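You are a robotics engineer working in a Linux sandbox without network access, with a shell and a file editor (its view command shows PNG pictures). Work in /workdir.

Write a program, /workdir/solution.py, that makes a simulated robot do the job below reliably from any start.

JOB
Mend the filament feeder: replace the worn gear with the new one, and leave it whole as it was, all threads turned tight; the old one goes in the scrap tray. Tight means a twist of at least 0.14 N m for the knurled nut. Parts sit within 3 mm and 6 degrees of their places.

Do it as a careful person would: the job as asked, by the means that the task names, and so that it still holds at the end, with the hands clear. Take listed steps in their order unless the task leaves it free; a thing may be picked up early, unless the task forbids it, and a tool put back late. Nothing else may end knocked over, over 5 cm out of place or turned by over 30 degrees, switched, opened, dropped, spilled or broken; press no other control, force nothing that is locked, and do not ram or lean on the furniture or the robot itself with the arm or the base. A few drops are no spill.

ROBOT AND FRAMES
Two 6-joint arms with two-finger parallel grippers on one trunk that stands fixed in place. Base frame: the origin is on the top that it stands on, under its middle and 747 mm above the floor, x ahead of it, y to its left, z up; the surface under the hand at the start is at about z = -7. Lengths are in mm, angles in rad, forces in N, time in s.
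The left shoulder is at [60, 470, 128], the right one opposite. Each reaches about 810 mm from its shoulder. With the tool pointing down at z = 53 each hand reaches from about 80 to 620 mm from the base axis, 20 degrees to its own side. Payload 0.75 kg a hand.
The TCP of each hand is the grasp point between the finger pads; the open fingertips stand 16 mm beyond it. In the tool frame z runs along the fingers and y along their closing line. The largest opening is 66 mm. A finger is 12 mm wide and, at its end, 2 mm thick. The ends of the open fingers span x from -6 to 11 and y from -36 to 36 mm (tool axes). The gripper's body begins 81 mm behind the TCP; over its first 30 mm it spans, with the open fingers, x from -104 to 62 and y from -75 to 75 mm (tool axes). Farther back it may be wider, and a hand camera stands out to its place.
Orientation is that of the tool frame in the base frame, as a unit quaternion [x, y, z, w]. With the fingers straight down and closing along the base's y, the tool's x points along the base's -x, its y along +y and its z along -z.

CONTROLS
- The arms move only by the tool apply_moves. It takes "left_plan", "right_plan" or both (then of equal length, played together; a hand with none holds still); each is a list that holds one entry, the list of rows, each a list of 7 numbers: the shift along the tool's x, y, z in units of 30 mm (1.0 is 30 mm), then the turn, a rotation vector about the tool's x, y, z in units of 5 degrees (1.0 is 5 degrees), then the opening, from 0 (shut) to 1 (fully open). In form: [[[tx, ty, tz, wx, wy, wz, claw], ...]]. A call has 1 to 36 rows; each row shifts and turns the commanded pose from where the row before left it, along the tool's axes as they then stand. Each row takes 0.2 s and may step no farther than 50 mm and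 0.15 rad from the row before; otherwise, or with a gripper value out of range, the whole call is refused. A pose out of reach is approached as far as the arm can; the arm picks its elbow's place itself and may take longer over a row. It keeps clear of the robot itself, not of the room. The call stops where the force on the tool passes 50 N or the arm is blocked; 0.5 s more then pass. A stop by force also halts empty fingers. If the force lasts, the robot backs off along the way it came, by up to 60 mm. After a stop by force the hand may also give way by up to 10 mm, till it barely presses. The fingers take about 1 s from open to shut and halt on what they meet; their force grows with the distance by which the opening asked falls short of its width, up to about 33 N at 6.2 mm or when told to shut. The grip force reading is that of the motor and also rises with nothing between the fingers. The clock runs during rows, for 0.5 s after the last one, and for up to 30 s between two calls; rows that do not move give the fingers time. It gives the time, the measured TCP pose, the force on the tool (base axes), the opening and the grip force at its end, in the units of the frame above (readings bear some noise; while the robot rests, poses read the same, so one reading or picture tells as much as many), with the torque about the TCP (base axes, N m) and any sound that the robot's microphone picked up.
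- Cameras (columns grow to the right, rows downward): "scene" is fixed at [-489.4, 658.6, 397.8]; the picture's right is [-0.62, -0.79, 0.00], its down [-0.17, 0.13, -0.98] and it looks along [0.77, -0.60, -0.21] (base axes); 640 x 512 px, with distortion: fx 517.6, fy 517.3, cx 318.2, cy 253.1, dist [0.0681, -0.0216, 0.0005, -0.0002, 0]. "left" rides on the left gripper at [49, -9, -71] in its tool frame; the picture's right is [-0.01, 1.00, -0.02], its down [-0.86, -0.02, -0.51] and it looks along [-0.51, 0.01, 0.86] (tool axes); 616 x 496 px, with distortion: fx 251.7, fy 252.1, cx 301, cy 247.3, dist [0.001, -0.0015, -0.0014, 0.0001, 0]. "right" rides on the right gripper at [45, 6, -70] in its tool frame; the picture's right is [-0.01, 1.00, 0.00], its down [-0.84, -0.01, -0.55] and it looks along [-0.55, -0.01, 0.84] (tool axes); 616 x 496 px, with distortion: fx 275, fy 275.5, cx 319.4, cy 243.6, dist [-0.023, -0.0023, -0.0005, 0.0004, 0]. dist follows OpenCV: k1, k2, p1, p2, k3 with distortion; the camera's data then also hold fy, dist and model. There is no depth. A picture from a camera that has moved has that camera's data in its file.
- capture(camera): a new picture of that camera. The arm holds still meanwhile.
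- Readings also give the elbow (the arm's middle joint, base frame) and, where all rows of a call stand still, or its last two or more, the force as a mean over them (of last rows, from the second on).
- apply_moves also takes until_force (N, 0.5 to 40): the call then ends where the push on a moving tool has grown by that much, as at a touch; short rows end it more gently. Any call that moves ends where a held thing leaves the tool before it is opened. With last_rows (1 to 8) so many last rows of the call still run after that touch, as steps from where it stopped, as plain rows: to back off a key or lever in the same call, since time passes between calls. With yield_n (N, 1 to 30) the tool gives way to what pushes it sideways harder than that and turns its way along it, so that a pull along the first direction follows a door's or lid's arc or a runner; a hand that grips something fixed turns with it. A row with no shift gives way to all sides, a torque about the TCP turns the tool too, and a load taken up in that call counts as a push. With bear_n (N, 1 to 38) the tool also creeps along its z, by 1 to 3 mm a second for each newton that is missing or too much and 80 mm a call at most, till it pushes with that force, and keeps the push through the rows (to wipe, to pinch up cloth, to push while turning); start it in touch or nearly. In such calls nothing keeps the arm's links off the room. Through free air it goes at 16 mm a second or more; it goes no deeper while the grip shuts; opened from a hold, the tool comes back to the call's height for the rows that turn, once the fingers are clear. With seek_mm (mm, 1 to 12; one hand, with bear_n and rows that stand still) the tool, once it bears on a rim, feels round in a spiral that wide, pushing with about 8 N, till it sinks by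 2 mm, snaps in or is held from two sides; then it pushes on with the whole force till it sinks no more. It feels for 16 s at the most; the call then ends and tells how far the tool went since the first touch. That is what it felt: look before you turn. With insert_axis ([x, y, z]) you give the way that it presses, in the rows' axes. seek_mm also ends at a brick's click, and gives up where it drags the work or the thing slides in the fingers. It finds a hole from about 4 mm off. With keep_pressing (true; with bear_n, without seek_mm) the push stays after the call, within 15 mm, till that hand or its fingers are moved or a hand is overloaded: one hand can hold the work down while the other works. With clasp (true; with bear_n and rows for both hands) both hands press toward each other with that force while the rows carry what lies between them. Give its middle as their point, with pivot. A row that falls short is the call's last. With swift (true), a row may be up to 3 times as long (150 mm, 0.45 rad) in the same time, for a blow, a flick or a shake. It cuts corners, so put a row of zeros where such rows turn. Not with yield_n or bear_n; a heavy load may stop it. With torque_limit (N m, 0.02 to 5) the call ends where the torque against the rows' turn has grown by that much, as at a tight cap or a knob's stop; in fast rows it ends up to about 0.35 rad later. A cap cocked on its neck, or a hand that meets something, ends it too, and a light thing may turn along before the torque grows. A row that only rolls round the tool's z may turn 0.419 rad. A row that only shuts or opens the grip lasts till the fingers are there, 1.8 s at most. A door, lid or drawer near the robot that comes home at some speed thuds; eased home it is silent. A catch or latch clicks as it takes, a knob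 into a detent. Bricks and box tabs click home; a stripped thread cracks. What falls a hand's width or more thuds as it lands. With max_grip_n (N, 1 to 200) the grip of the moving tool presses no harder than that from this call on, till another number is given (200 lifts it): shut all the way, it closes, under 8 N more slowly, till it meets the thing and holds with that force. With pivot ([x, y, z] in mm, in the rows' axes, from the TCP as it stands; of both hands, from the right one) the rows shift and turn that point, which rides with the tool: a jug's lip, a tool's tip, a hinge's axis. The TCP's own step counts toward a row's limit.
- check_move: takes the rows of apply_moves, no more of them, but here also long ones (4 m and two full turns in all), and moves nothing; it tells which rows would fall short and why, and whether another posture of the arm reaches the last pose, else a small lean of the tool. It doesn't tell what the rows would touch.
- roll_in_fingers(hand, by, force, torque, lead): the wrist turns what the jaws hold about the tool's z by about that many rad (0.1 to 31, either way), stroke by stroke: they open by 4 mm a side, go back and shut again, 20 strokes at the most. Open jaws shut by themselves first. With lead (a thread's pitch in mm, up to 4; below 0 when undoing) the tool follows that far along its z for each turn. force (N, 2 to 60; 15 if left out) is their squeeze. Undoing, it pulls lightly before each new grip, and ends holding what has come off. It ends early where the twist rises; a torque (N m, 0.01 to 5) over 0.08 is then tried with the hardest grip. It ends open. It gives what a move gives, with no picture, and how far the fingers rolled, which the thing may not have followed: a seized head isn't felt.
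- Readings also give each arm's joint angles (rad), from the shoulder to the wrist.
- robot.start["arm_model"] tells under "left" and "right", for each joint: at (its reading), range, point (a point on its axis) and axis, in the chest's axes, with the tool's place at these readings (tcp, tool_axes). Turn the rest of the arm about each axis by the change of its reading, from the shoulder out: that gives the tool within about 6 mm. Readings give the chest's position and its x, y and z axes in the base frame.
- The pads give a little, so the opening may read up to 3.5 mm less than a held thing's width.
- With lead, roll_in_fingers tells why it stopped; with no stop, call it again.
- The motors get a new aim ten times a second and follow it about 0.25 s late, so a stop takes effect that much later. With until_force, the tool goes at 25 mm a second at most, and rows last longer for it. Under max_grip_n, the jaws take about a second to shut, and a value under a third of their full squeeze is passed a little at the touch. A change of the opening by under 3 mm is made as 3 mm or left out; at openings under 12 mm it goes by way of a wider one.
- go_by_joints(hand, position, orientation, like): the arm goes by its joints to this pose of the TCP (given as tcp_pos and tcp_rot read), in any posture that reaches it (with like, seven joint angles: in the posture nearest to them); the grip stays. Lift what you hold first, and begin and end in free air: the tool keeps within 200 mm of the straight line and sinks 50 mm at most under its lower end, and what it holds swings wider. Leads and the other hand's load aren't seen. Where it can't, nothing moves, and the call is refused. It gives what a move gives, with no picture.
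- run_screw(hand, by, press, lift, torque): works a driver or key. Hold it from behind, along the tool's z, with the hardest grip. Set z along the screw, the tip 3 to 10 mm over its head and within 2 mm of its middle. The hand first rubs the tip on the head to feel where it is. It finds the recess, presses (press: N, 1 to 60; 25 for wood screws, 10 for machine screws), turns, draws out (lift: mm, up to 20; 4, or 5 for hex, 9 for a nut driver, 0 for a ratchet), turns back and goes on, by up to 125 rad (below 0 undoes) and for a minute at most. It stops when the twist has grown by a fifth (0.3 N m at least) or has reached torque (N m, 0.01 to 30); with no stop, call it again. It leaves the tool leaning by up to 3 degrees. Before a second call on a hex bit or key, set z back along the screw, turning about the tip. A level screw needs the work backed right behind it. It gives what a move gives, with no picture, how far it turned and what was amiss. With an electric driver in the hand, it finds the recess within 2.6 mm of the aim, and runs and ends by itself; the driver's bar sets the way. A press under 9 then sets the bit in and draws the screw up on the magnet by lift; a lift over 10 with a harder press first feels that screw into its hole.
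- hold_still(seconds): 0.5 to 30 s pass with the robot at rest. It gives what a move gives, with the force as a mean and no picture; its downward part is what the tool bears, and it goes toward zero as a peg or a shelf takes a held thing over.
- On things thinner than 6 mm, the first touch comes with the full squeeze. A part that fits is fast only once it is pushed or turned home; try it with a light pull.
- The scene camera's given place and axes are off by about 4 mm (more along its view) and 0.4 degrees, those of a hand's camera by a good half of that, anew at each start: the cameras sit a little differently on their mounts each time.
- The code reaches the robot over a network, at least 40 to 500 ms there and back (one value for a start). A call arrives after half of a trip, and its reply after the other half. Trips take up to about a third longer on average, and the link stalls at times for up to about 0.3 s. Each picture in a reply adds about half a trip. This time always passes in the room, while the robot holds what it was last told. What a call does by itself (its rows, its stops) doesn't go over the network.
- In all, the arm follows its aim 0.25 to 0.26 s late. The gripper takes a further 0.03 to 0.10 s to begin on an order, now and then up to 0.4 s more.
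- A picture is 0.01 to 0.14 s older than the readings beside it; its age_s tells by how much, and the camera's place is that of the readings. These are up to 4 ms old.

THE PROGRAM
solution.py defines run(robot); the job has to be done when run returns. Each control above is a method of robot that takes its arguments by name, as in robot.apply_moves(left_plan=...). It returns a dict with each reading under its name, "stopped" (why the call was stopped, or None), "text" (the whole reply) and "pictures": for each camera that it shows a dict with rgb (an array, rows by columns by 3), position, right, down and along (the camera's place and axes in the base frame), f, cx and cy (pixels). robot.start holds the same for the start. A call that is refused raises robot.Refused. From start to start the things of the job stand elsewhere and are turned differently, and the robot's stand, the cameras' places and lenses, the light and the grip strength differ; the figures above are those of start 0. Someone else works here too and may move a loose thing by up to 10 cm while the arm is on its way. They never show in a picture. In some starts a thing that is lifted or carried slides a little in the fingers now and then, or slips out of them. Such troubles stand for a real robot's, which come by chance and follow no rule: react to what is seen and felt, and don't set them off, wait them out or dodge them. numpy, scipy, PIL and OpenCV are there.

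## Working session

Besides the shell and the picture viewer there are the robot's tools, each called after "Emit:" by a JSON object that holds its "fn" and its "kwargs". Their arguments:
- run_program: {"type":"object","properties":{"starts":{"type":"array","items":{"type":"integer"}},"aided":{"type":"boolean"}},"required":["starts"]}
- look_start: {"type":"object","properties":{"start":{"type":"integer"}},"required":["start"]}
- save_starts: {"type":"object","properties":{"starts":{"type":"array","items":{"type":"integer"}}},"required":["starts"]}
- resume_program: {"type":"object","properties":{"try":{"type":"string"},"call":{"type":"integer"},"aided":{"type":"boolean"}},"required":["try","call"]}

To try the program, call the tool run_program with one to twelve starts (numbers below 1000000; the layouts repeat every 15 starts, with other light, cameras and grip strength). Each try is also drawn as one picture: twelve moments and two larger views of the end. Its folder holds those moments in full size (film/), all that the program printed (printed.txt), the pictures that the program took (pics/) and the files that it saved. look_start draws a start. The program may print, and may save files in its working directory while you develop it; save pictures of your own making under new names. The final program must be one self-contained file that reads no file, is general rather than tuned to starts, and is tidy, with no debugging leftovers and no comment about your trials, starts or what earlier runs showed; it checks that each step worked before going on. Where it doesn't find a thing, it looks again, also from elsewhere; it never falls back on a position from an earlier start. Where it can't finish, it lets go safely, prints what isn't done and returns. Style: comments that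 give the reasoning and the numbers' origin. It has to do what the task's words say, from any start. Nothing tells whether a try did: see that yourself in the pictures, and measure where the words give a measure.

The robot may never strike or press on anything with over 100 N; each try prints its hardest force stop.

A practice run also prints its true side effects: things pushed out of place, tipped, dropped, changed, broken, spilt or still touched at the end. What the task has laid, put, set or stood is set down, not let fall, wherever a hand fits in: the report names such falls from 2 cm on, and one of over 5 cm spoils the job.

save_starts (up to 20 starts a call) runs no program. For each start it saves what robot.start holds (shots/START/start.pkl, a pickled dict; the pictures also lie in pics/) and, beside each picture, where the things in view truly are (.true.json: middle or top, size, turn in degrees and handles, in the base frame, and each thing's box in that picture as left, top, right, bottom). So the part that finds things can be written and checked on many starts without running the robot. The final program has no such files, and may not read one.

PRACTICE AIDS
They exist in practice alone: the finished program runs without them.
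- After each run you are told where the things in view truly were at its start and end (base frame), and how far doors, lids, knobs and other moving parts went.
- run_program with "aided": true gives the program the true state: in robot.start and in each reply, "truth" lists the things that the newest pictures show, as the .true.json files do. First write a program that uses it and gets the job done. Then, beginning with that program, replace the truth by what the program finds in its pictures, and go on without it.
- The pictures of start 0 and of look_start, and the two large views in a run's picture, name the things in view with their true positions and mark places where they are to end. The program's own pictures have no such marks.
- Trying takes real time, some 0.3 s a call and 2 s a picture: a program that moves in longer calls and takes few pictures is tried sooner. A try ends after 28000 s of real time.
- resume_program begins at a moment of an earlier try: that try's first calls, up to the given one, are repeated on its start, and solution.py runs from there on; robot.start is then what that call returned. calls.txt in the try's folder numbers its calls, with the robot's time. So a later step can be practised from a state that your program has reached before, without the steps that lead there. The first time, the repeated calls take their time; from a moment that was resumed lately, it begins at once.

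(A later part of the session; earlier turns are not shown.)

```bash
cd /workdir && sed -n 420,540p src/80_job.py; cat src/70_grasps.py; cat src/35_models.py
```

```text
            arm.press(0 * UP)
            arm.rise(25)
            if arm.heard_snap:
                return
        raise Trouble("the knob does not snap home")

    # Turning the nuts. Their thread is 4 mm long, and a stroke takes 0.7 mm of that.

    def regrip_nut(self, arm, nut, wrist):
        """Open, wind the wrist round, and grip the nut dead centre: off centre, a turn drags the feeder about.

        Gives the nut's height above its seat, or NaN if the picture doesn't tell."""
        bench = self.bench
        for _ in range(3):
            arm.set_claw(nut.width + 11)
            arm.relax()
            arm.roll_to(wrist)
            view = arm.look()
            bench.refit(view.without(nut.shape, shifted(bench.seat_of(nut), 2 * UP)), nut)
            height = bench.height_on_peg(view, nut)
            frame = shifted(bench.seat_of(nut), UP * (2 if height is None else height))
            goal = fingers_down(frame[:3, 3] + (TIP + nut.hold) * UP, yaw_of(arm.tool))
            arm.settle(goal)
            if self.close_on(arm, frame, nut.width) and abs(arm.miss(goal)[2]) < 4.5:
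                return np.nan if height is None else height
        arm.set_claw(nut.width + 11)
        raise Slip

    def feeder_turn(self, arm, nut, before):
        """How far the feeder has turned along with the nut; the pictures tell that to about 0.005 rad."""
        self.bench.refit(arm.look().without(nut.shape, arm.tool @ self.grip), nut)
        return abs(gap(before, self.bench.feeder)[5])

    def unscrew(self, arm, nut):
        """The first bit is turned slowly and checked, since a tight nut can take the whole feeder round with it."""
        for stroke in range(14):
            height = self.regrip_nut(arm, nut, STROKE)
            if stroke == 0:
                arm.roll_to(STROKE - 0.2, stride=0.05)
                if self.feeder_turn(arm, nut, self.bench.feeder) > 0.05:
                    with self.holding_down(self.other(arm)):
                        arm.roll_to(STROKE - 0.6, stride=0.05)
            arm.roll_to(-STROKE)
            if not height < 2.7 and self.draw(arm, nut):
                return
        raise Trouble(f"the {nut.name} does not come off")

    def fasten(self, nut):
        for _ in range(3):
            self.carry(nut, SEAT)
            place = self.bench.seat_of(nut)[:3, 3] + (TIP + nut.hold + 4) * UP
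            arm = self.arm_at_work
            arm.claw = nut.width + 11
            self.travel(arm, fingers_down(place, yaw_of(arm.tool)))
            try:
                tight = self.screw_down(arm, nut)
            except Slip:
                tight = False
            arm.set_claw(nut.width + 11)
            arm.rise(25)
            if self.find(arm.look(), nut) is not None and tight:
                return
        raise Trouble(f"the {nut.name} does not get tight")

    def screw_down(self, arm, nut):
        """Tells whether the nut got tight on its seat.

        A stop comes 0.25 s late and a light feeder turns along at 0.15 N m, so the last strokes are slow and stop early.
        That can happen by chance, too, so the nut is down only if the next stroke stops at once."""
        friction = np.mean([arm.inch_round() for _ in range(7)][1:])  # with open fingers
        margin, feeder = 3 * TWIST_ERROR, self.bench.feeder
        for _ in range(20):
            height = self.regrip_nut(arm, nut, -STROKE)
            if abs(gap(feeder, self.bench.feeder)[5]) > 0.22:
                raise Trouble(f"the feeder turns along with the {nut.name}")
            stride, limit = (0.41, 0.12) if height > 1.9 else (0.12, 0.05)
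            with contextlib.suppress(Slip):  # the fingers may work their way off it
                arm.roll_to(STROKE, stride=stride, torque_limit=limit)
                LOG('  stroke', height, arm.wrist, arm.twist)
                twist = self.tighten(arm, nut, friction) if arm.wrist < 0.8 - STROKE else 0
                if twist > TIGHT + margin:
                    return not height > 1.9
                if twist > TIGHT:  # pads that grip badly allow no more; each time that it is reached leaves less doubt
                    margin -= TWIST_ERROR
        return False

    def tighten(self, arm, nut, friction):
        """Turn on in small steps, to well over the twist asked for; gives the twist that was reached."""
        twists, reached, feeder, helped = [], 0.0, self.bench.feeder, False
        with contextlib.ExitStack() as stack:
            while reached < TIGHT + 6 * TWIST_ERROR and len(twists) < 30:
                twists.append(arm.inch_round() - friction)
                reached = max(reached, sum(twists[-3:]) / 3)
                turned = self.feeder_turn(arm, nut, feeder) if len(twists) % 2 else 0
                if turned > 0.1 or turned > 0.025 and reached > TIGHT + 3 * TWIST_ERROR:
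                    break
                if turned > 0.025 and not helped:
                    with contextlib.suppress(Trouble):  # the twist may yet be reached without it
                        stack.enter_context(self.holding_down(self.other(arm)))
                    helped = True
        LOG('  tighten', friction, reached, arm.wrist, np.array(twists))
        return reached


def run(robot):
    robot = BEGIN(robot)
    repair = Repair(robot)
    steps = list(repair.steps())
    try:
        while steps:
            steps[0][1]()
            steps.pop(0)
            CHECKPOINT(repair, len(steps))
    except (Trouble, robot.Refused) as trouble:
        LOG('TROUBLE', traceback.format_exc())
        print(f"Stopped: {trouble}. Not done: {'; '.join(name for name, _ in steps)}.")
    for arm in repair.arms:
        with contextlib.suppress(Trouble, Slip, robot.Refused):
            repair.let_go(arm)
        with contextlib.suppress(Trouble, robot.Refused):
            park(arm)
# ---------------------------------------------------------------------------
# Grasps: which hand carries a part, and how it is turned at either end of the way.
# ---------------------------------------------------------------------------

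PINCH = pose([2, 0, TIP - 4])  # the middle of the pads' ends
PITCHES = np.arange(-5, 6) * 0.13
# turn: the hand's yaw, from the part's own. gap: how much wider than the part the fingers open.
Grasp = collections.namedtuple("Grasp", "arm pitch turn gap")
Plan = collections.namedtuple("Plan", "cost start target end")


def hand_on(part, frame, grasp):
    """The tool's pose on the part. A leaning pad's corner dips, so the hand stays higher for it."""
    height = part.hold + 4 * np.cos(grasp.pitch) + 6 * abs(np.sin(grasp.pitch))
    pinch = pose([0, 0, TIP - 4]) if part.kind is NUT and not part.tilt else PINCH  # on the wrist's axis, to be turned
    return fingers_down(frame[:3, 3] + height * UP, yaw_of(frame) + grasp.turn, grasp.pitch) @ inverse(pinch)


def span(part, grasp):
    """The part's width between the fingers."""
    return np.ptp(part.shape.corners @ heading(grasp.turn + np.pi / 2))


def pose_cost(arm, bench, tool, opening, obstacles, lift=0.0, bend=1):
    """How awkward a pose is, for the arm's reach and for the room round the hand; infinite if it can't be had.

    bend is the way that the wrist has to be bent: a straight one is hard to steer."""
    stretch = max(arm.stretch(tool), arm.stretch(shifted(tool, lift * UP)))
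    twist = wrap(yaw_of(tool) - arm.azimuth(tool[:3, 3]))
    if not 170 < stretch < REACH - 4 or abs(twist) > 2.6:
        return np.inf
    housing = apply(tool, HOUSING.points)
    housing_room = min(obstacles.room_for(HOUSING, tool), housing[:, 2].min() - bench.table + 5)
    finger_room = obstacles.room_for(fingers(round(opening), 75), tool)
    joints = arm.solve(tool) if housing_room > 3 and finger_room > -1 else None
    if joints is None or bend * joints[4] < 0.25 or abs(joints[5]) > 2.7:
        return np.inf
    return ((max(stretch - 540, 0) / 25) ** 2 + (max(25 - housing_room, 0) / 8) ** 2 + max(3.5 - finger_room, 0) ** 2 / 2
            + (twist / 2.5) ** 2 + (bench.into_unknown(housing).max() / 30) ** 2)


def grasps_at(arms, bench, part, frame, pitches, lift=15):
    """The costs of all ways to hold the part at this place and to lift it straight."""
    obstacles, costs = bench.obstacles(part), {}
    for grasp in itertools.starmap(Grasp, itertools.product(arms, pitches, np.arange(24) * np.pi / 12, [8])):
        tool, width = hand_on(part, frame, grasp), span(part, grasp)
        cost = pose_cost(grasp.arm, bench, tool, min(width + 8, FULL_OPENING), obstacles, lift)
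        if np.isfinite(cost):
            roomy = obstacles.room_for(fingers(round(width + 18), 75), tool) > 3
            costs[grasp._replace(gap=18) if roomy else grasp] = cost + 8 * abs(grasp.pitch)
    return costs


def plan_carry(arms, bench, part, failed, targets, to_seat=False, tipping=False):
    """The best grasp where the part is, target, and grasp there; None if no one hand can do it.

    The hand keeps its lean unless it is to tip the part. The cover and the knob go back on the feeder
    turned as they came off, and a nut is turned on its stud by an upright hand. Grasps like those that failed cost more."""

    def holds(grasp):
        if part.kind is COVER:  # only its width fits between the fingers
            return abs(np.sin(grasp.turn)) < 0.01
        if not part.has_heading(part.tilt):
            return True
        if tipping:  # the hand leans toward the end that is to be on top
            return np.sign(grasp.pitch) * np.cos(grasp.turn) > 0.99
        return abs(np.sin(grasp.turn * (1 + (part.tilt == 90)))) < 0.01  # by its sides, or by its faces if they are upright

    seated, tipped_by = part.pose is None, min(part.tilt, 90) * tipping
    pitches = np.radians([tipped_by, -tipped_by]) / 2 if tipping else (0,) if part.kind is NUT and (seated or to_seat) else PITCHES
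    starts = grasps_at(arms, bench, part, bench.place_of(part), pitches, 15 + part.travel * seated)
    plans = []
    for target, extra in targets:
        if any(plan.cost < extra for plan in plans):
            continue
        ends = grasps_at(arms, bench, part, target, pitches, 15 + part.travel * to_seat)
        for start, end in itertools.product(filter(holds, starts), ends):
            if start.arm is not end.arm or end.pitch != (-start.pitch if tipping else start.pitch):
                continue
            if to_seat and part.kind in (COVER, KNOB) and start.turn != end.turn:
                continue
            cost = starts[start] + ends[end] + extra
            cost += 2 * sum(other.arm is start.arm and np.cos(other.turn - start.turn) > 0.8 for other in failed)
            if part.tilt - tipped_by in (45, 90):  # left on its side, it is easiest to stand up if it lies across the arm
                lying = yaw_of(target) + end.turn - start.turn * (not tipping)
                cost += 5 * np.cos(lying - end.arm.azimuth(target[:3, 3])) ** 2
            plans.append(Plan(cost, start, target, end))
    LOG_PLAN(part, plans)
    return min(plans, key=lambda plan: plan.cost, default=None)


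def plan_looks(arms, bench, place, distance, part):
    """Up to three poses of one hand that point at a place from this distance, each turned well away from the others."""
    obstacles, looks, chosen = bench.obstacles(part), [], []
    for arm, yaw, pitch in itertools.product(arms, np.arange(18) * np.pi / 9, (0.5, 0.15, -0.25, -0.6)):
        tool = fingers_down(place, yaw, pitch) @ pose([0, 0, -distance])
        cost = pose_cost(arm, bench, tool, FULL_OPENING, obstacles) + 4 * abs(pitch - 0.15) + arm.parked
        looks.append((cost + max(150 - norm(apply(tool, [0, 0, -100])[:2] - POLE), 0) / 10, arm, yaw, tool))
    for cost, arm, yaw, tool in sorted(looks, key=lambda look: look[0]):
        if np.isfinite(cost) and all(arm is first and np.cos(yaw - yaw_of(other)) < 0.3 for first, other in chosen):
            chosen.append((arm, tool))
    return chosen[:3]


# Places on the feeder's plate and foot where fingertips can hold it down. Held at an edge, it would just tip.
HOLDS = ((22, 20, 54), (36, 20, 54), (-31, 20, 54), (-38, 20, 54), (15, 32, 13), (36, 10, 13), (-34, 10, 13))


def plan_hold(arm, other, bench, missed):
    """How to bring the shut fingertips to 8 mm over such a place, other than those that they have missed.

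    Gives the place, the joint angles for coming down beside the other hand, and the poses for slanting in under it."""
    obstacles = bench.obstacles(None) + (HOUSING + fingers(round(other.opening), 90)).moved(other.tool)
    holds = [(x, side * y, z) for x, y, z in HOLDS for side in (1, -1) if (x, side * y, z) not in missed]
    hand, least, best = HOUSING + fingers(0, 75), np.inf, None
    for swing, lean, roll, run_up, hold in itertools.product(
            (0, -0.3, 0.3, -0.6, 0.6), (1.0, 1.15, 1.25), (-1.57, 0, 1.57), (110, 170), holds):
        tips = apply(bench.feeder, bench.size * np.array(hold)) + 8 * UP
        tool = fingers_down(tips, arm.azimuth(tips) + swing, -lean) @ upright([0, 0, -TIP], roll)
        way = [tool @ pose([0, 0, -back]) for back in (run_up, 65, 20, 0)]
        cost = lean + 4 * abs(swing) + 10 * np.abs(np.divide(hold, FOOT)[:2]).max()
        for frame in way[::-1]:
            if cost < least:
                cost += pose_cost(arm, bench, frame, 0, obstacles, bend=-1) / 2
                cost += max(6 - obstacles.room_for(fingers(0, 75), frame), 0) ** 2 / 8  # it goes in blind, some 3 mm off
        if cost < least:
            descent = arm.solve(way[0]) - np.linspace([0, 0.4, 0, 0, 0, 0], 0, 9)
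            room = min(obstacles.room_for(hand, arm.chain(joints + arm.offsets)[0]) for joints in descent)
            cost += (max(40 - room, 0) / 10) ** 2 if room > 12 else np.inf
        if cost < least:
            least, best = cost, (hold, descent, way)
    if best is None:
        raise Trouble("there is no room to hold the feeder down")
    LOG('  hold', least, best[0], arm.solve(best[2][-1]), min(obstacles.room_for(fingers(0, 75), frame) for frame in best[2]))
    return best


# ---------------------------------------------------------------------------
# Models. All sizes were measured from hand-camera pictures, to about 0.3 mm.
# ---------------------------------------------------------------------------

FULL_OPENING = 66.0
TIP = 16.0  # the fingertips stand this far beyond the TCP
TIP_MIDDLE = [3.2, 0, TIP]


@functools.lru_cache(maxsize=None)
def fingers(opening, length):
    """The last so many mm of both fingers, in the tool frame."""
    end = TIP - 0.7  # the rounded tip looks this much shorter
    at_tip = np.array([-1.8, 8.3, 0.0, 1.1])  # x from, x to, inner face, outer face
    flare = np.array([-0.353, 0.189, 0.095, 0.463])  # their change for each mm back from the tip

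    def section(side, back):
        x0, x1, inner, outer = at_tip + back * flare
        return level(rectangle(x1 - x0, outer - inner, (x0 + x1) / 2, side * (opening + inner + outer) / 2), end - back)

    shape = Shape(*(Solid(section(side, length), section(side, 0), spacing=length / 20) for side in (1, -1)))
    shape.lengths[shape.points[:, 2] < end - length + 0.01] = 0  # the cut is no real edge
    return shape


# The hand behind the fingers: their rail, the camera, a bracket opposite that, and the wrist.
HOUSING = Shape(box(48, 152, -115, -74, spacing=16), box(42, 44, -92, -60, x=43, spacing=16),
                box(96, 52, -165, -98, x=-72, spacing=16), box(70, 70, -240, -115, spacing=30))
# The robot's trunk: a round foot, and a pole that leans backwards.
TRUNK = Shape(drum(60, -15, 100), Solid(level(circle(30), 100), level(circle(30, -100), 500)))
POLE = np.array([-30.0, 0.0])  # at the height of a working hand

SHAFT, STUD = 2.0, 38.0  # x of the motor's shaft and of the two studs
SHAFT_TOP, STUD_TOP = 97.3, 92.4
FOOT = (129.0, 99.0, 13.0)


def feeder_body():
    """Origin: the middle of the foot, on the table. x runs along the cover, away from the idler."""
    solids = [box(*FOOT[:2], 0, FOOT[2]), box(42, 42, 13, 47, x=SHAFT, weight=0), box(93, 53, 47.3, 54),  # motor, plate
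              drum(3.7, 54, SHAFT_TOP, x=SHAFT), drum(8.2, 54, 66.9, x=-18.6), drum(2.2, 66, 69.8, x=-18.6)]  # idler
    for side in (1, -1):
        across = pose([-10, 0, 58], turn([-side * np.pi / 2, 0, 0]))
        solids += [drum(6.8, 54, 76, x=side * STUD, weight=0.5), drum(2.3, 76, STUD_TOP, x=side * STUD),  # pillar
                   box(9.3, 12, 54, 62.8, x=-10, y=side * 20.5),  # filament guide, with its tube and cap
                   drum(3.7, 26.5, 35, weight=0).moved(across), drum(3.3, 35, 37.8).moved(across)]
    return Shape(*solids)


# A part's origin is the middle of its underside. A thin drum that ends flush with a face is a hole.
Kind = collections.namedtuple("Kind", [
    "shape",
    "seat",   # its height in the feeder
    "peg",    # the top of what it slides over
    "proud",  # how far above its seat it rests until it is screwed or pressed home
    "hold",   # the fingertips' height above its underside: off the idler (gear) or the cover (nut, knob)
    "waist",  # the height at which it is pinched to be stood up again
    "tilts",  # the tilts, in degrees, at which it can come to rest; a gear or cover is the same either way up
])
GEAR = Kind(Shape(drum(10.35, 0, 20.2), drum(4.2, 19, 20.2), drum(4.2, 0, 1)),
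            seat=54, peg=SHAFT_TOP, proud=0, hold=10.5, waist=11, tilts=(0, 90))
COVER = Kind(Shape(box(94, 36, 0, 8), drum(7, 7, 8, x=SHAFT), drum(2.8, 7, 8, x=STUD), drum(2.8, 7, 8, x=-STUD)),
             seat=76, peg=STUD_TOP, proud=0, hold=1.5, waist=4, tilts=(0,))
NUT = Kind(Shape(drum(7, 0, 4), drum(10.9, 4, 13), drum(2.7, 12, 13), drum(2.7, 0, 1)),
           seat=84, peg=STUD_TOP, proud=4.2, hold=4, waist=9, tilts=(0, 45, 90, 180))
KNOB = Kind(Shape(drum(13.75, 0, 14), drum(4.2, 0, 1)),
            seat=87, peg=SHAFT_TOP, proud=1.5, hold=2, waist=9, tilts=(0, 90, 180))
```

```bash
cd /workdir && cat dev/devlog.py dev/hooks.py dev/build.sh dev/mkresume.sh dev/ed.py dev/k3.py dev/sum.py; ls runs | tail -30
```

```text
"""development-only wrapper that records every call"""
import pickle, time, numpy as np
np.set_printoptions(precision=2, suppress=True, linewidth=220)
class Logged:
    def __init__(s, robot):
        s._r=robot; s.start=robot.start; s.Refused=robot.Refused; s.n=0; s.tag=''
        s._f=open('log.pkl','wb'); s._dump('start',{},robot.start)
    def _dump(s,name,kw,r):
        pickle.dump(dict(n=s.n,name=name,kw=kw,r=r,tag=s.tag),s._f); s._f.flush()
    def note(s,/,**kw): s._dump('note',kw,None)
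    def __getattr__(s,name):
        f=getattr(s._r,name)
        def g(**kw):
            r=f(**kw); s.n+=1; s._dump(name,kw,r); return r
        return g
def load(d):
    out=[]
    with open(d+'/log.pkl','rb') as f:
        while True:
            try: out.append(pickle.load(f))
            except Exception: break
    return out
import sys, traceback
_R=[None]; _OUT=[None]
def LOG(*a):
    if _OUT[0]: print(_R[0].n,*[round(float(v),2) if isinstance(v,(float,np.floating)) else v for v in a],file=_OUT[0])
def begin(robot):
    _R[0]=robot=Logged(robot); _OUT[0]=open('out.txt','w',buffering=1); return robot
BEGIN=begin
def LOG_PLAY(a,r):
    st=r['stopped'] or ''; ex={k:v for k,v in r.items() if 'approached' in k or k=='heard'}
    if ex or st and not any(w in st for w in('as much as was asked','it sank')): LOG('    !',a.side,st[:110],ex)
def LOG_PLAN(part,plans):
    if not plans: return LOG('  no plan')
    c,a,t,b=min(plans,key=lambda p:p[0]); LOG('  plan',c,a.arm.side,a.pitch,round(np.degrees(a.turn)),round(np.degrees(b.turn)),t[:3,3],'t',a.arm.reply['time'])
def CHECKPOINT(rp,left):
    b=rp.bench; LOG('CHECKPOINT',left)
    pickle.dump(dict(left=left,arms=[{k:v for k,v in vars(a).items() if k!='robot'} for a in rp.arms],poses=[(p.pose,p.tilt) for p in b.parts],size=b.size,
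        bench={k:(tuple(v) if isinstance(v,tuple) else v) for k,v in vars(b).items() if isinstance(v,(np.ndarray,tuple,float))}),open(f'ck{_R[0].n}.pkl','wb'))
def restore(robot,f):
    d=pickle.load(open('/workdir/runs/'+f,'rb')); rp=Repair.__new__(Repair); rp.grip=None; b=rp.bench=Bench(); b.resize(d['size']); rp.arms=[]
    for k,v in d['bench'].items(): setattr(b,k,Tray(*v) if 'tray' in k else v)
    for p,q in zip(b.parts,d['poses']): p.pose,p.tilt=q[0],{1:90,2:180}.get(q[1],q[1])
    for v in d['arms']: a=Arm.__new__(Arm); vars(a).update(v); a.robot=robot; rp.arms.append(a)
    return rp,d['left']
def guarded(f):
    def g(robot):
        try: f(robot)
        except Exception: LOG('CRASH',traceback.format_exc()); print('CRASH')
    return g
#!/bin/bash
# dev build: sources + logging wrapper.  usage: dev/build.sh dev/main.py
cd /workdir; (cat src/*.py; echo; cat dev/devlog.py dev/hooks.py $1; echo; echo "run=guarded(run)") > solution.py; python -m pyflakes solution.py 2>/dev/null | grep -v "imported but\|redefinition"; python -c "import ast;ast.parse(open('solution.py').read())"
#!/bin/bash
# usage: mkresume.sh "run:call:nsteps ..." [extra.py]   (the checkpoint is picked by the robot's time)
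cat $2 - > /tmp/resume.py <<E2
def run(robot):
    robot=BEGIN(robot); opts=[]
    for o in '$1'.split():
        r,c,n=o.split(':'); rp,left=restore(robot,f'{r}/ck{c}.pkl')
        opts.append((sum(norm(np.subtract(a.reply[a.side+'_tcp_pos'],robot.start[a.side+'_tcp_pos'])) for a in rp.arms),rp,left,int(n)))
    e,rp,left,n=min(opts,key=lambda o:o[0]); LOG('resumed',e); steps=list(rp.steps())[-left:]
    if 'PRE' in globals(): PRE(rp)
    for name,f in steps[:n]:
        f(); left-=1; CHECKPOINT(rp,left)
E2
/workdir/dev/build.sh /tmp/resume.py | grep -v PRE
class F:
    def __init__(s,name):
        import glob; s.p=glob.glob(f'/workdir/src/{name}*.py')[0]; s.s=open(s.p).read()
    def __enter__(s): return s
    def __exit__(s,t,*a):
        if t is None: open(s.p,'w').write(s.s)
    def rep(s,a,b):
        assert s.s.count(a)>=1,a
        s.s=s.s.replace(a,b)
    def span(s,a,b,new):
        i=s.s.index(a); j=s.s.index(b,i+1) if b else len(s.s); s.s=s.s[:i]+new+s.s[j:]
exec(open('/workdir/dev/lib.py').read())
run=sys.argv[1]; side=sys.argv[2]; a0,a1=int(sys.argv[3]),int(sys.argv[4]); C=None
for e in load('runs/'+run):
    if e['name']=='note' or not a0<=e['n']<=a1 or side+'_tcp_pos' not in e['r']: continue
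    r=e['r']; T=pose(r[side+'_tcp_pos'],Rotation.from_quat(r[side+'_tcp_rot']).as_matrix())
    if C is None: C=T0=T
    else:
        for row in e['kw'].get(side+'_plan',[[]])[0]: C=C@nudge(np.array(row[:6])*([30]*3+[np.radians(5)]*3))
    print(e['n'],e['name'][:5],side+'_plan' in e['kw'],'pos',gap(T0,T)[:3].round(1),'lead',(gap(T,C)*[1,1,1,1e3,1e3,1e3]).round(1),r[side+'_ft_force'],r[side+'_wrist_torque'],(r['stopped'] or '')[:30],r.get('heard',''))
# one-line summary of aided runs
import sys,re; sys.path.insert(0,'/workdir/dev')
from devlog import *
for d in sys.argv[1:]:
    o=open(d+'/out.txt').read(); ck=re.findall(r'CHECKPOINT (\d+)',o)
    print('==',d.split('/')[-1],'left',ck[-1] if ck else None,'carries',o.count('=== carry'),'holds',o.count('holding'),'touches',len(re.findall(r'touch -?[\d.]+ \[.*\] \[',o)),'seeks',o.count('sought'),open(d+'/printed.txt').read()[:150].strip())
    for l in o.split('\n'):
        if re.search('SLIP|CRASH|TROUBLE|FAILED|HUNT|Error|thud|crack',l): print('   ',l[:170])
024_start3
024_start8
025_start4
025_start6
025_start7
025_start9
026_start7
027_start4
028_start0
028_start10
028_start11
028_start13
028_start14
028_start2
028_start4
028_start6
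029_start100
029_start101
029_start102
029_start103
029_start104
029_start105
029_start106
029_start107
029_start108
029_start109
029_start110
029_start113
030_start105
031_start105
```

```bash
cd /workdir && for d in runs/029_* runs/028_*; do echo "== $d"; grep -E "=== carry.*on the feeder|touch -?[0-9.]+ \[|sought|  down " $d/out.txt | sed -e 's/=== carry//; s/ on the feeder.*//' | tr -s ' ' | awk '{$1=""; printf "%s |", $0} END{print ""}' | cut -c1-900; done
```

```text
== runs/029_start100
 new gear | touch -4.16 [ 0.04 -0.38 -38.49] [-0.2 -1.6 2.5] | down 1.84 [-1.5 9.2 -3. ] | cover | touch -5.46 [ -0.87 0.01 -10.7 ] [0.2 1.4 2.5] | down -0.36 [-0.1 0.7 1.3] | first nut | touch -4.39 [ 0.45 -0.4 -3.89] [-1.1 0.3 6.5] | second nut | touch -0.47 [-0.2 -0.42 -7.81] [-0.8 -2.7 0.5] | sought -5.1 [ 1.5 -1.71 -3.17] [ -0.5 9.4 -11. ] | knob | touch -5.21 [ 0.8 -0.47 -4.94] [0.5 2.4 2.8] | down -1.59 [-1.4 -3.3 -3.9] |
== runs/029_start101
 new gear | touch -5.7 [ 0.22 -0.39 -36.55] [ 0.4 -1.8 2.3] | down 0.36 [-0.8 2.1 4.1] | cover | touch -4.88 [ 0.52 0.11 -11.11] [-0.7 -0.9 3.5] | down -1.2 [-0.9 -1. 0.3] | first nut | touch -3.58 [-0.05 -0.26 -4.62] [-1.3 6.2 -1.5] | second nut | touch 0.27 [-0.63 0.14 -8.47] [ 0.6 0.2 -0.5] | sought -5.19 [ 0.79 0.11 -3.01] [ 0.2 -1.3 3.7] | knob | touch -5.82 [ 0.21 -0.2 -4.23] [ 0.1 -1.4 2.6] | down 0.8 [ 0.5 -1.8 1.9] |
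== runs/029_start102
 new gear | touch -3.83 [ 0.28 0.12 -36.37] [ 0.4 -0.9 3.1] | down 0.35 [-0.2 -1.4 4.1] | cover | touch -6.59 [ 0.15 0.16 -8.62] [0.4 1.8 3.5] | down 1.41 [-1. -1.3 -1.5] | first nut | touch -2.44 [-0.6 0.01 -5.35] [-0.3 -0.1 5.6] | second nut | touch -2.67 [ 0.4 -0.27 -5.12] [1.6 1.8 1.8] | knob | touch -3.61 [ 0.42 -0.21 -5.95] [0.4 0.8 2.7] | down 0.66 [-1.7 -0.6 -0.8] |
== runs/029_start103
 new gear | touch -7.68 [ 0.16 -0.14 -34.46] [0.1 0.5 2.9] | down 1.33 [ 1.7 -0.2 3.6] | cover | touch -5.93 [ -0.5 0.24 -10.03] [0.4 0.9 3.4] | down -0.83 [-0.5 -4.3 -2.2] | first nut | touch -2.57 [ 0.45 0.53 -5.61] [-0.7 0.3 -0.2] | second nut | touch 0.97 [ 0.46 0.47 -9.14] [-0.5 0.1 0.2] | sought -2.21 [-0.64 1.36 -5.96] [ 0.9 0.7 -4.6] | knob | touch -8.09 [ 0.68 0.21 -1.93] [ 0.5 -1.6 0.8] | down 1.07 [0.5 2. 4.5] |
== runs/029_start104
 new gear | new gear | touch -6.41 [ -0.07 0. -33.83] [0.3 0.2 3.2] | down 0.58 [0.4 1.7 3. ] | cover | touch -2.95 [ 1.04 -0.12 -12.31] [ 0.5 -3.2 2.3] | down 0.7 [-1.2 1.9 2.5] | first nut | touch 0.06 [-3.68 -0.86 -7.87] [-0.3 4.2 -0.7] | sought -4.71 [-10.27 0.65 -3.1 ] [ 1.1 0.6 -8.9] | second nut | touch -3.23 [-0.36 -0.51 -4.58] [-0.6 5.8 1.4] | knob | knob | touch -5.81 [ 0.02 -0.6 -3.77] [-0.5 0.6 4.1] | down 1.16 [-0.6 -0.4 0.9] |
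== runs/029_start105
 new gear | touch -6.69 [ -0.47 0.29 -35.79] [0.9 1.2 1.6] | down 1.44 [-0.6 -0.4 1. ] | cover | touch -5.67 [ 0.44 0.2 -10.43] [0.5 0.4 2.6] | down 1.01 [-0.7 -0.8 1.8] | first nut | touch -3.47 [ 0.32 0.25 -4.77] [-0.4 0.8 6.1] | second nut | touch -3.96 [ 0.21 1.06 -4.28] [ 0.3 -2.7 1.9] | knob | touch -6.63 [ 0.33 0.03 -3.48] [0.6 0.9 2.5] | down 0.27 [-0.4 0.8 0.8] |
== runs/029_start106
 new gear | touch -2.25 [ -0.16 0.28 -40.71] [0.3 0.4 3.8] | down -0.6 [0.3 5.4 2.9] | cover | touch -6.23 [ 0.04 0.02 -10.04] [-1.2 -0.7 2.4] | down -1.65 [-0.5 2.7 0. ] | first nut | touch -4.31 [-0.76 0.2 -4.02] [0. 1.3 1.2] | second nut | touch -4.35 [ 0.73 0.46 -3.98] [ 0.4 -0.4 1. ] | knob | touch -6.14 [ 1.01 0.39 -4.07] [-0.1 -1.2 2.9] | down 0.06 [-0.4 0.4 -0.3] |
== runs/029_start107
 new gear | touch -6.31 [ 0.77 0.04 -36.42] [ 2.2 -4. 1.8] | down 1.13 [ 0.3 -0.9 4.6] | cover | touch -6.8 [ 0.5 -0.99 -9.39] [0.6 0.6 2.4] | down 1.41 [0.6 1.5 1.4] | first nut | touch -4.4 [ 0.01 0.47 -3.89] [-2.3 -3.1 -1.1] | second nut | touch -0.47 [-0.53 0.01 -7.82] [-1.6 3.5 -1.1] | sought -3.29 [ 1.22 -3.73 -5.01] [-6.6 6.1 -3.6] | second nut | second nut | touch 0.03 [ 1. -0.01 -8.32] [-3.7 4.6 -1.9] | sought -3.57 [-0.41 -2.92 -4.73] [-6.7 10.8 -7. ] | knob | touch -6.79 [ 0.4 -0.44 -3.37] [1.4 2.2 2.3] | down -0.73 [-1.5 -1.4 1.2] |
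== runs/029_start108
 new gear | touch -5.8 [ 0.08 0.11 -36.84] [-1. 3.7 -0.2] | down 0.21 [-0.7 1.7 -0.5] | cover | touch -4.96 [ 0.06 -0.41 -11.2 ] [-0.4 0.2 3. ] | down -0.15 [-0.2 -4.5 -2.5] | first nut | touch -2.97 [ 0.46 -0.27 -5.31] [-0.3 2.2 1.4] | second nut | touch -2.9 [ 0.41 -0.09 -5.38] [-2. 4.9 -2. ] | knob | touch -4.14 [-0.64 -0. -6.02] [ 0.2 -1.5 3. ] | down 0.25 [-0.9 0.4 3.6] |
== runs/029_start109
 new gear | touch -3.39 [ 0.51 0.14 -37.9 ] [0. 1.8 4.3] | down 1.37 [-0.7 1. 1.3] | cover | touch -4.52 [ 0.32 -0.16 -11.13] [ 0.7 -1.3 3.3] | down 0.32 [-0.1 0. 3.6] | first nut | first nut | touch -0.52 [-1.3 0.09 -7.48] [-0.1 0.2 -1.2] | sought -4.67 [ -1.62 -11.18 -3.32] [-1.2 8.8 -8.5] | second nut | touch -3.03 [-1.16 -0.2 -4.98] [-0.3 -0.9 2.1] | knob | touch -6.12 [ 0.08 -0.05 -3.7 ] [ 0.6 -1.5 2.6] | down -0.19 [ 1.8 -1.9 5.5] |
== runs/029_start110
 new gear | touch -5.44 [ 0.01 -0.24 -37.02] [-0.3 -0.1 2.5] | down 0.62 [ 0.4 -1.4 4.7] | cover | touch -5.33 [ 0.34 0.62 -10.73] [0.5 0.4 2. ] | down -0.98 [0.2 0.2 2.8] | first nut | touch -2.93 [-0.42 -0.19 -5.31] [-0.7 -0.8 5.2] | second nut | second nut | touch -4.3 [ 0.29 -0.29 -3.94] [-0.2 -2. 0.3] | knob | touch -7.54 [-0.05 0.15 -2.55] [1.1 0.9 3.9] | down -0.2 [ 0. -0.2 1. ] |
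== runs/029_start113
 new gear | touch -6.6 [ 0.27 0.09 -35.02] [0.5 2.8 3.5] | down 0.07 [ 0.6 -0.2 3. ] | cover | touch -5.14 [ -0.21 0.54 -10.62] [0.2 1.9 3. ] | down -0.2 [-0.5 -1.2 -2.3] | first nut | touch -3.0 [-0.23 0.42 -5.07] [ 0. -0.5 2.3] | second nut | touch -3.27 [-0.18 -0.55 -4.8 ] [-0.2 0.5 6.9] | knob | touch -7.08 [-0.05 -0.27 -2.82] [0.4 2.8 2.1] | down 0.97 [ 0.4 -1.6 3.5] |
== runs/028_start0
 new gear | touch 0.42 [ -0.59 -0.33 -42.91] [ 0.1 -3.5 1.3] | sought -41.75 [ 0.86 0.17 -0.85] [ 2.7 -12.8 -0.1] | down 0.69 [ 1.2 -5. 4.7] | cover | touch -3.83 [ -0.45 0.81 -12.25] [0.6 1.4 1.9] | down -0.29 [0.1 0.4 4.2] | first nut | touch -3.27 [ 0.64 0.62 -4.97] [ 0. 0.3 -1.6] | second nut | touch -4.87 [ 0.28 0.34 -3.37] [-0.3 -0.4 5.6] | knob | touch -5.18 [ 0.3 -0.15 -4.92] [0. 0. 2.9] | down 1.28 [ 0. -2.3 0.6] |
== runs/028_start10
 new gear | touch 1.26 [ -1.64 0.75 -43.91] [ 0.3 -2.6 0. ] | sought -41.55 [ 0.43 0.08 -1.11] [ 0.3 -6.9 5.9] | down 0.97 [ 1.1 -0.1 3.2] | cover | touch -5.07 [ -0.76 0.05 -11.08] [0.4 2.4 3.8] | down 1.71 [-0.5 0.5 4.2] | first nut | touch -4.64 [-0.8 1.46 -3.63] [-1.2 -0.4 6. ] | second nut | touch -4.25 [ 0.86 0.71 -4.02] [0.1 3.1 5.7] | knob | touch -8.79 [ 0.03 0.17 -1.37] [0.5 4.3 0.6] | down 0.58 [ 0.1 -0.8 3.6] |
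== runs/028_start11
 new gear | touch -5.57 [ 0.46 -0.26 -36.77] [1. 3.7 1.9] | down -0.1 [0. 2.6 0.4] | cover | touch -4.56 [ -0.71 -0.41 -11.5 ] [ 0.3 -2.1 2.5] | down -1.13 [-0.9 1.2 0.8] | first nut | touch -3.74 [-0.34 -0.7 -4.48] [-1.9 0.5 -3.3] | second nut | second nut | touch -3.8 [ 0.19 -0.06 -4.42] [ 0.9 -1.7 2.3] | knob | touch -8.76 [ 0.27 0.36 -1.32] [ 0.9 -2.6 3. ] | down 0.92 [ 0.1 0.8 -1.7] |
== runs/028_start13
 new gear | touch -6.71 [ 0.42 -0.32 -35.37] [-0.5 2.3 2.9] | down -0.22 [-0.3 0.6 3.6] | cover | touch -5.79 [ 0.04 0.75 -10.15] [0.7 2.3 2.7] | down -1.65 [ 0.8 -0.1 1.5] | first nut | touch -2.45 [-0.17 -0.84 -5.72] [-1.6 -1.3 5.8] | second nut | touch -3.32 [ 0. -0.65 -4.84] [0.6 1.8 7.1] | knob | knob | touch -5.15 [-1.03 -0.48 -4.86] [1.5 0.9 2.9] | down -0.24 [-0.7 -0.2 4.1] |
== runs/028_start14
 new gear | touch -5.3 [ 1.04 0.92 -34.89] [-0.6 -0.1 2.4] | down -0.96 [-0.1 0.2 -0.4] | cover | touch -3.72 [ 1.05 -0.01 -11.51] [-0.2 -1. 2.1] | down -1.11 [0. 0. 2.1] | first nut | touch -4.11 [-0.29 0.5 -3.69] [-0.1 2. -1.2] | second nut | touch 1.14 [-0.68 -0.23 -8.94] [ 0.2 -4.1 -1.9] | sought -3.18 [-1.05 0.84 -4.62] [1. 6.5 6.3] | knob | touch -6.07 [ 0.49 0.95 -3.49] [ 0.3 -1.6 2. ] | down 0.03 [-1.2 -0.3 3.9] |
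== runs/028_start2
 new gear | touch -5.03 [ -0.04 0.08 -37.67] [-1.2 0. 3. ] | down -0.32 [-2.9 4.3 -0.9] | cover | touch -3.95 [ 0.26 0.28 -12.22] [1.9 4.2 2.1] | down 0.63 [2.1 2.9 4.2] | first nut | touch 0.55 [ 0.67 -0.96 -8.83] [1.1 1.1 1.9] | sought -4.19 [-1.15 1.18 -4.09] [2.4 2.6 2.2] | first nut | touch 0.92 [-0.57 0.44 -9.2 ] [-4. -6.2 -1.8] | sought -3.78 [-0.8 1.82 -4.52] [-0.7 -0.2 -1. ] | second nut | touch -3.41 [-0.06 0.37 -4.87] [ 0.6 -1.1 0.9] | knob | touch -1.01 [ 0.25 -2.03 -9.17] [0.9 0.9 4.6] | sought -9.91 [ 0.63 0.11 -0.29] [-0.5 -0.2 4.9] | down 0.69 [-3.9 -4.8 -4.1] |
== runs/028_start4
 new gear | new gear | new gear | new gear | touch -6.58 [ 0.36 -0.59 -35.03] [-0.1 1.2 1.5] | down 0.1 [0.5 1.2 2.4] | cover | cover | cover | touch 3.18 [ 0.72 0.67 -18.92] [-0.5 -6.5 -3.5] | sought 3.29 [ -7.07 -2.18 -19.14] [-0.3 -3.4 -2.3] | touch 2.5 [ -0.76 -0.32 -18.28] [-0.5 -4.6 -0.7] | sought 2.04 [ -1.82 -0.77 -17.94] [ 1.8 8.9 -2.4] | touch 1.82 [ 0.28 0.17 -17.57] [-0.7 -5.4 -0.3] | sought 4.25 [ -3.18 -0.85 -20.13] [-1.1 -0.1 -2.3] | touch 2.33 [ 0.72 0.35 -18.07] [-0.7 -4.9 -3.1] | sought 0.19 [ 2.64 0.92 -16. ] [ 1.2 7.9 -0.9] | down 16.21 [0.5 4.3 3.2] | cover | touch -3.38 [ 0.26 -0.33 -12.38] [ 0.8 -0.9 2.4] | down 1.33 [ 1.4 -0.7 0.8] | first nut | touch -4.05 [-0.14 0.32 -4.02] [0. 0. 4.1] | second nut | touch -2.04 [-0.67 -0.26 -6.04] [ 0.6 -1.5 4.9] | knob | touch -5.88 [ 0.42 -0.05 -4.03] [ 0.5 -2.4 2.7] | down 0.37 [-0.1 -2.6 3.5] |
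== runs/028_start6
 new gear | touch -5.82 [ -0.01 0.12 -34.79] [-0.9 1.1 1.2] | down 0.53 [-0.6 2.9 -1.4] | cover | touch -5.95 [-0.88 -0.26 -9.44] [-0.7 -1.1 2.5] | down -0.03 [ 1.4 -4.7 2.8] | first nut | touch -2.78 [-0.4 1.27 -5.1 ] [-0.4 -1. 0.2] | second nut | touch -2.56 [ 0.32 1.04 -5.31] [ 0.3 -3.3 1. ] | knob | touch -4.88 [ 0.18 0.02 -4.79] [ 0.6 -1.3 3.4] | down 2.35 [-0.2 2.1 -2.7] |
```

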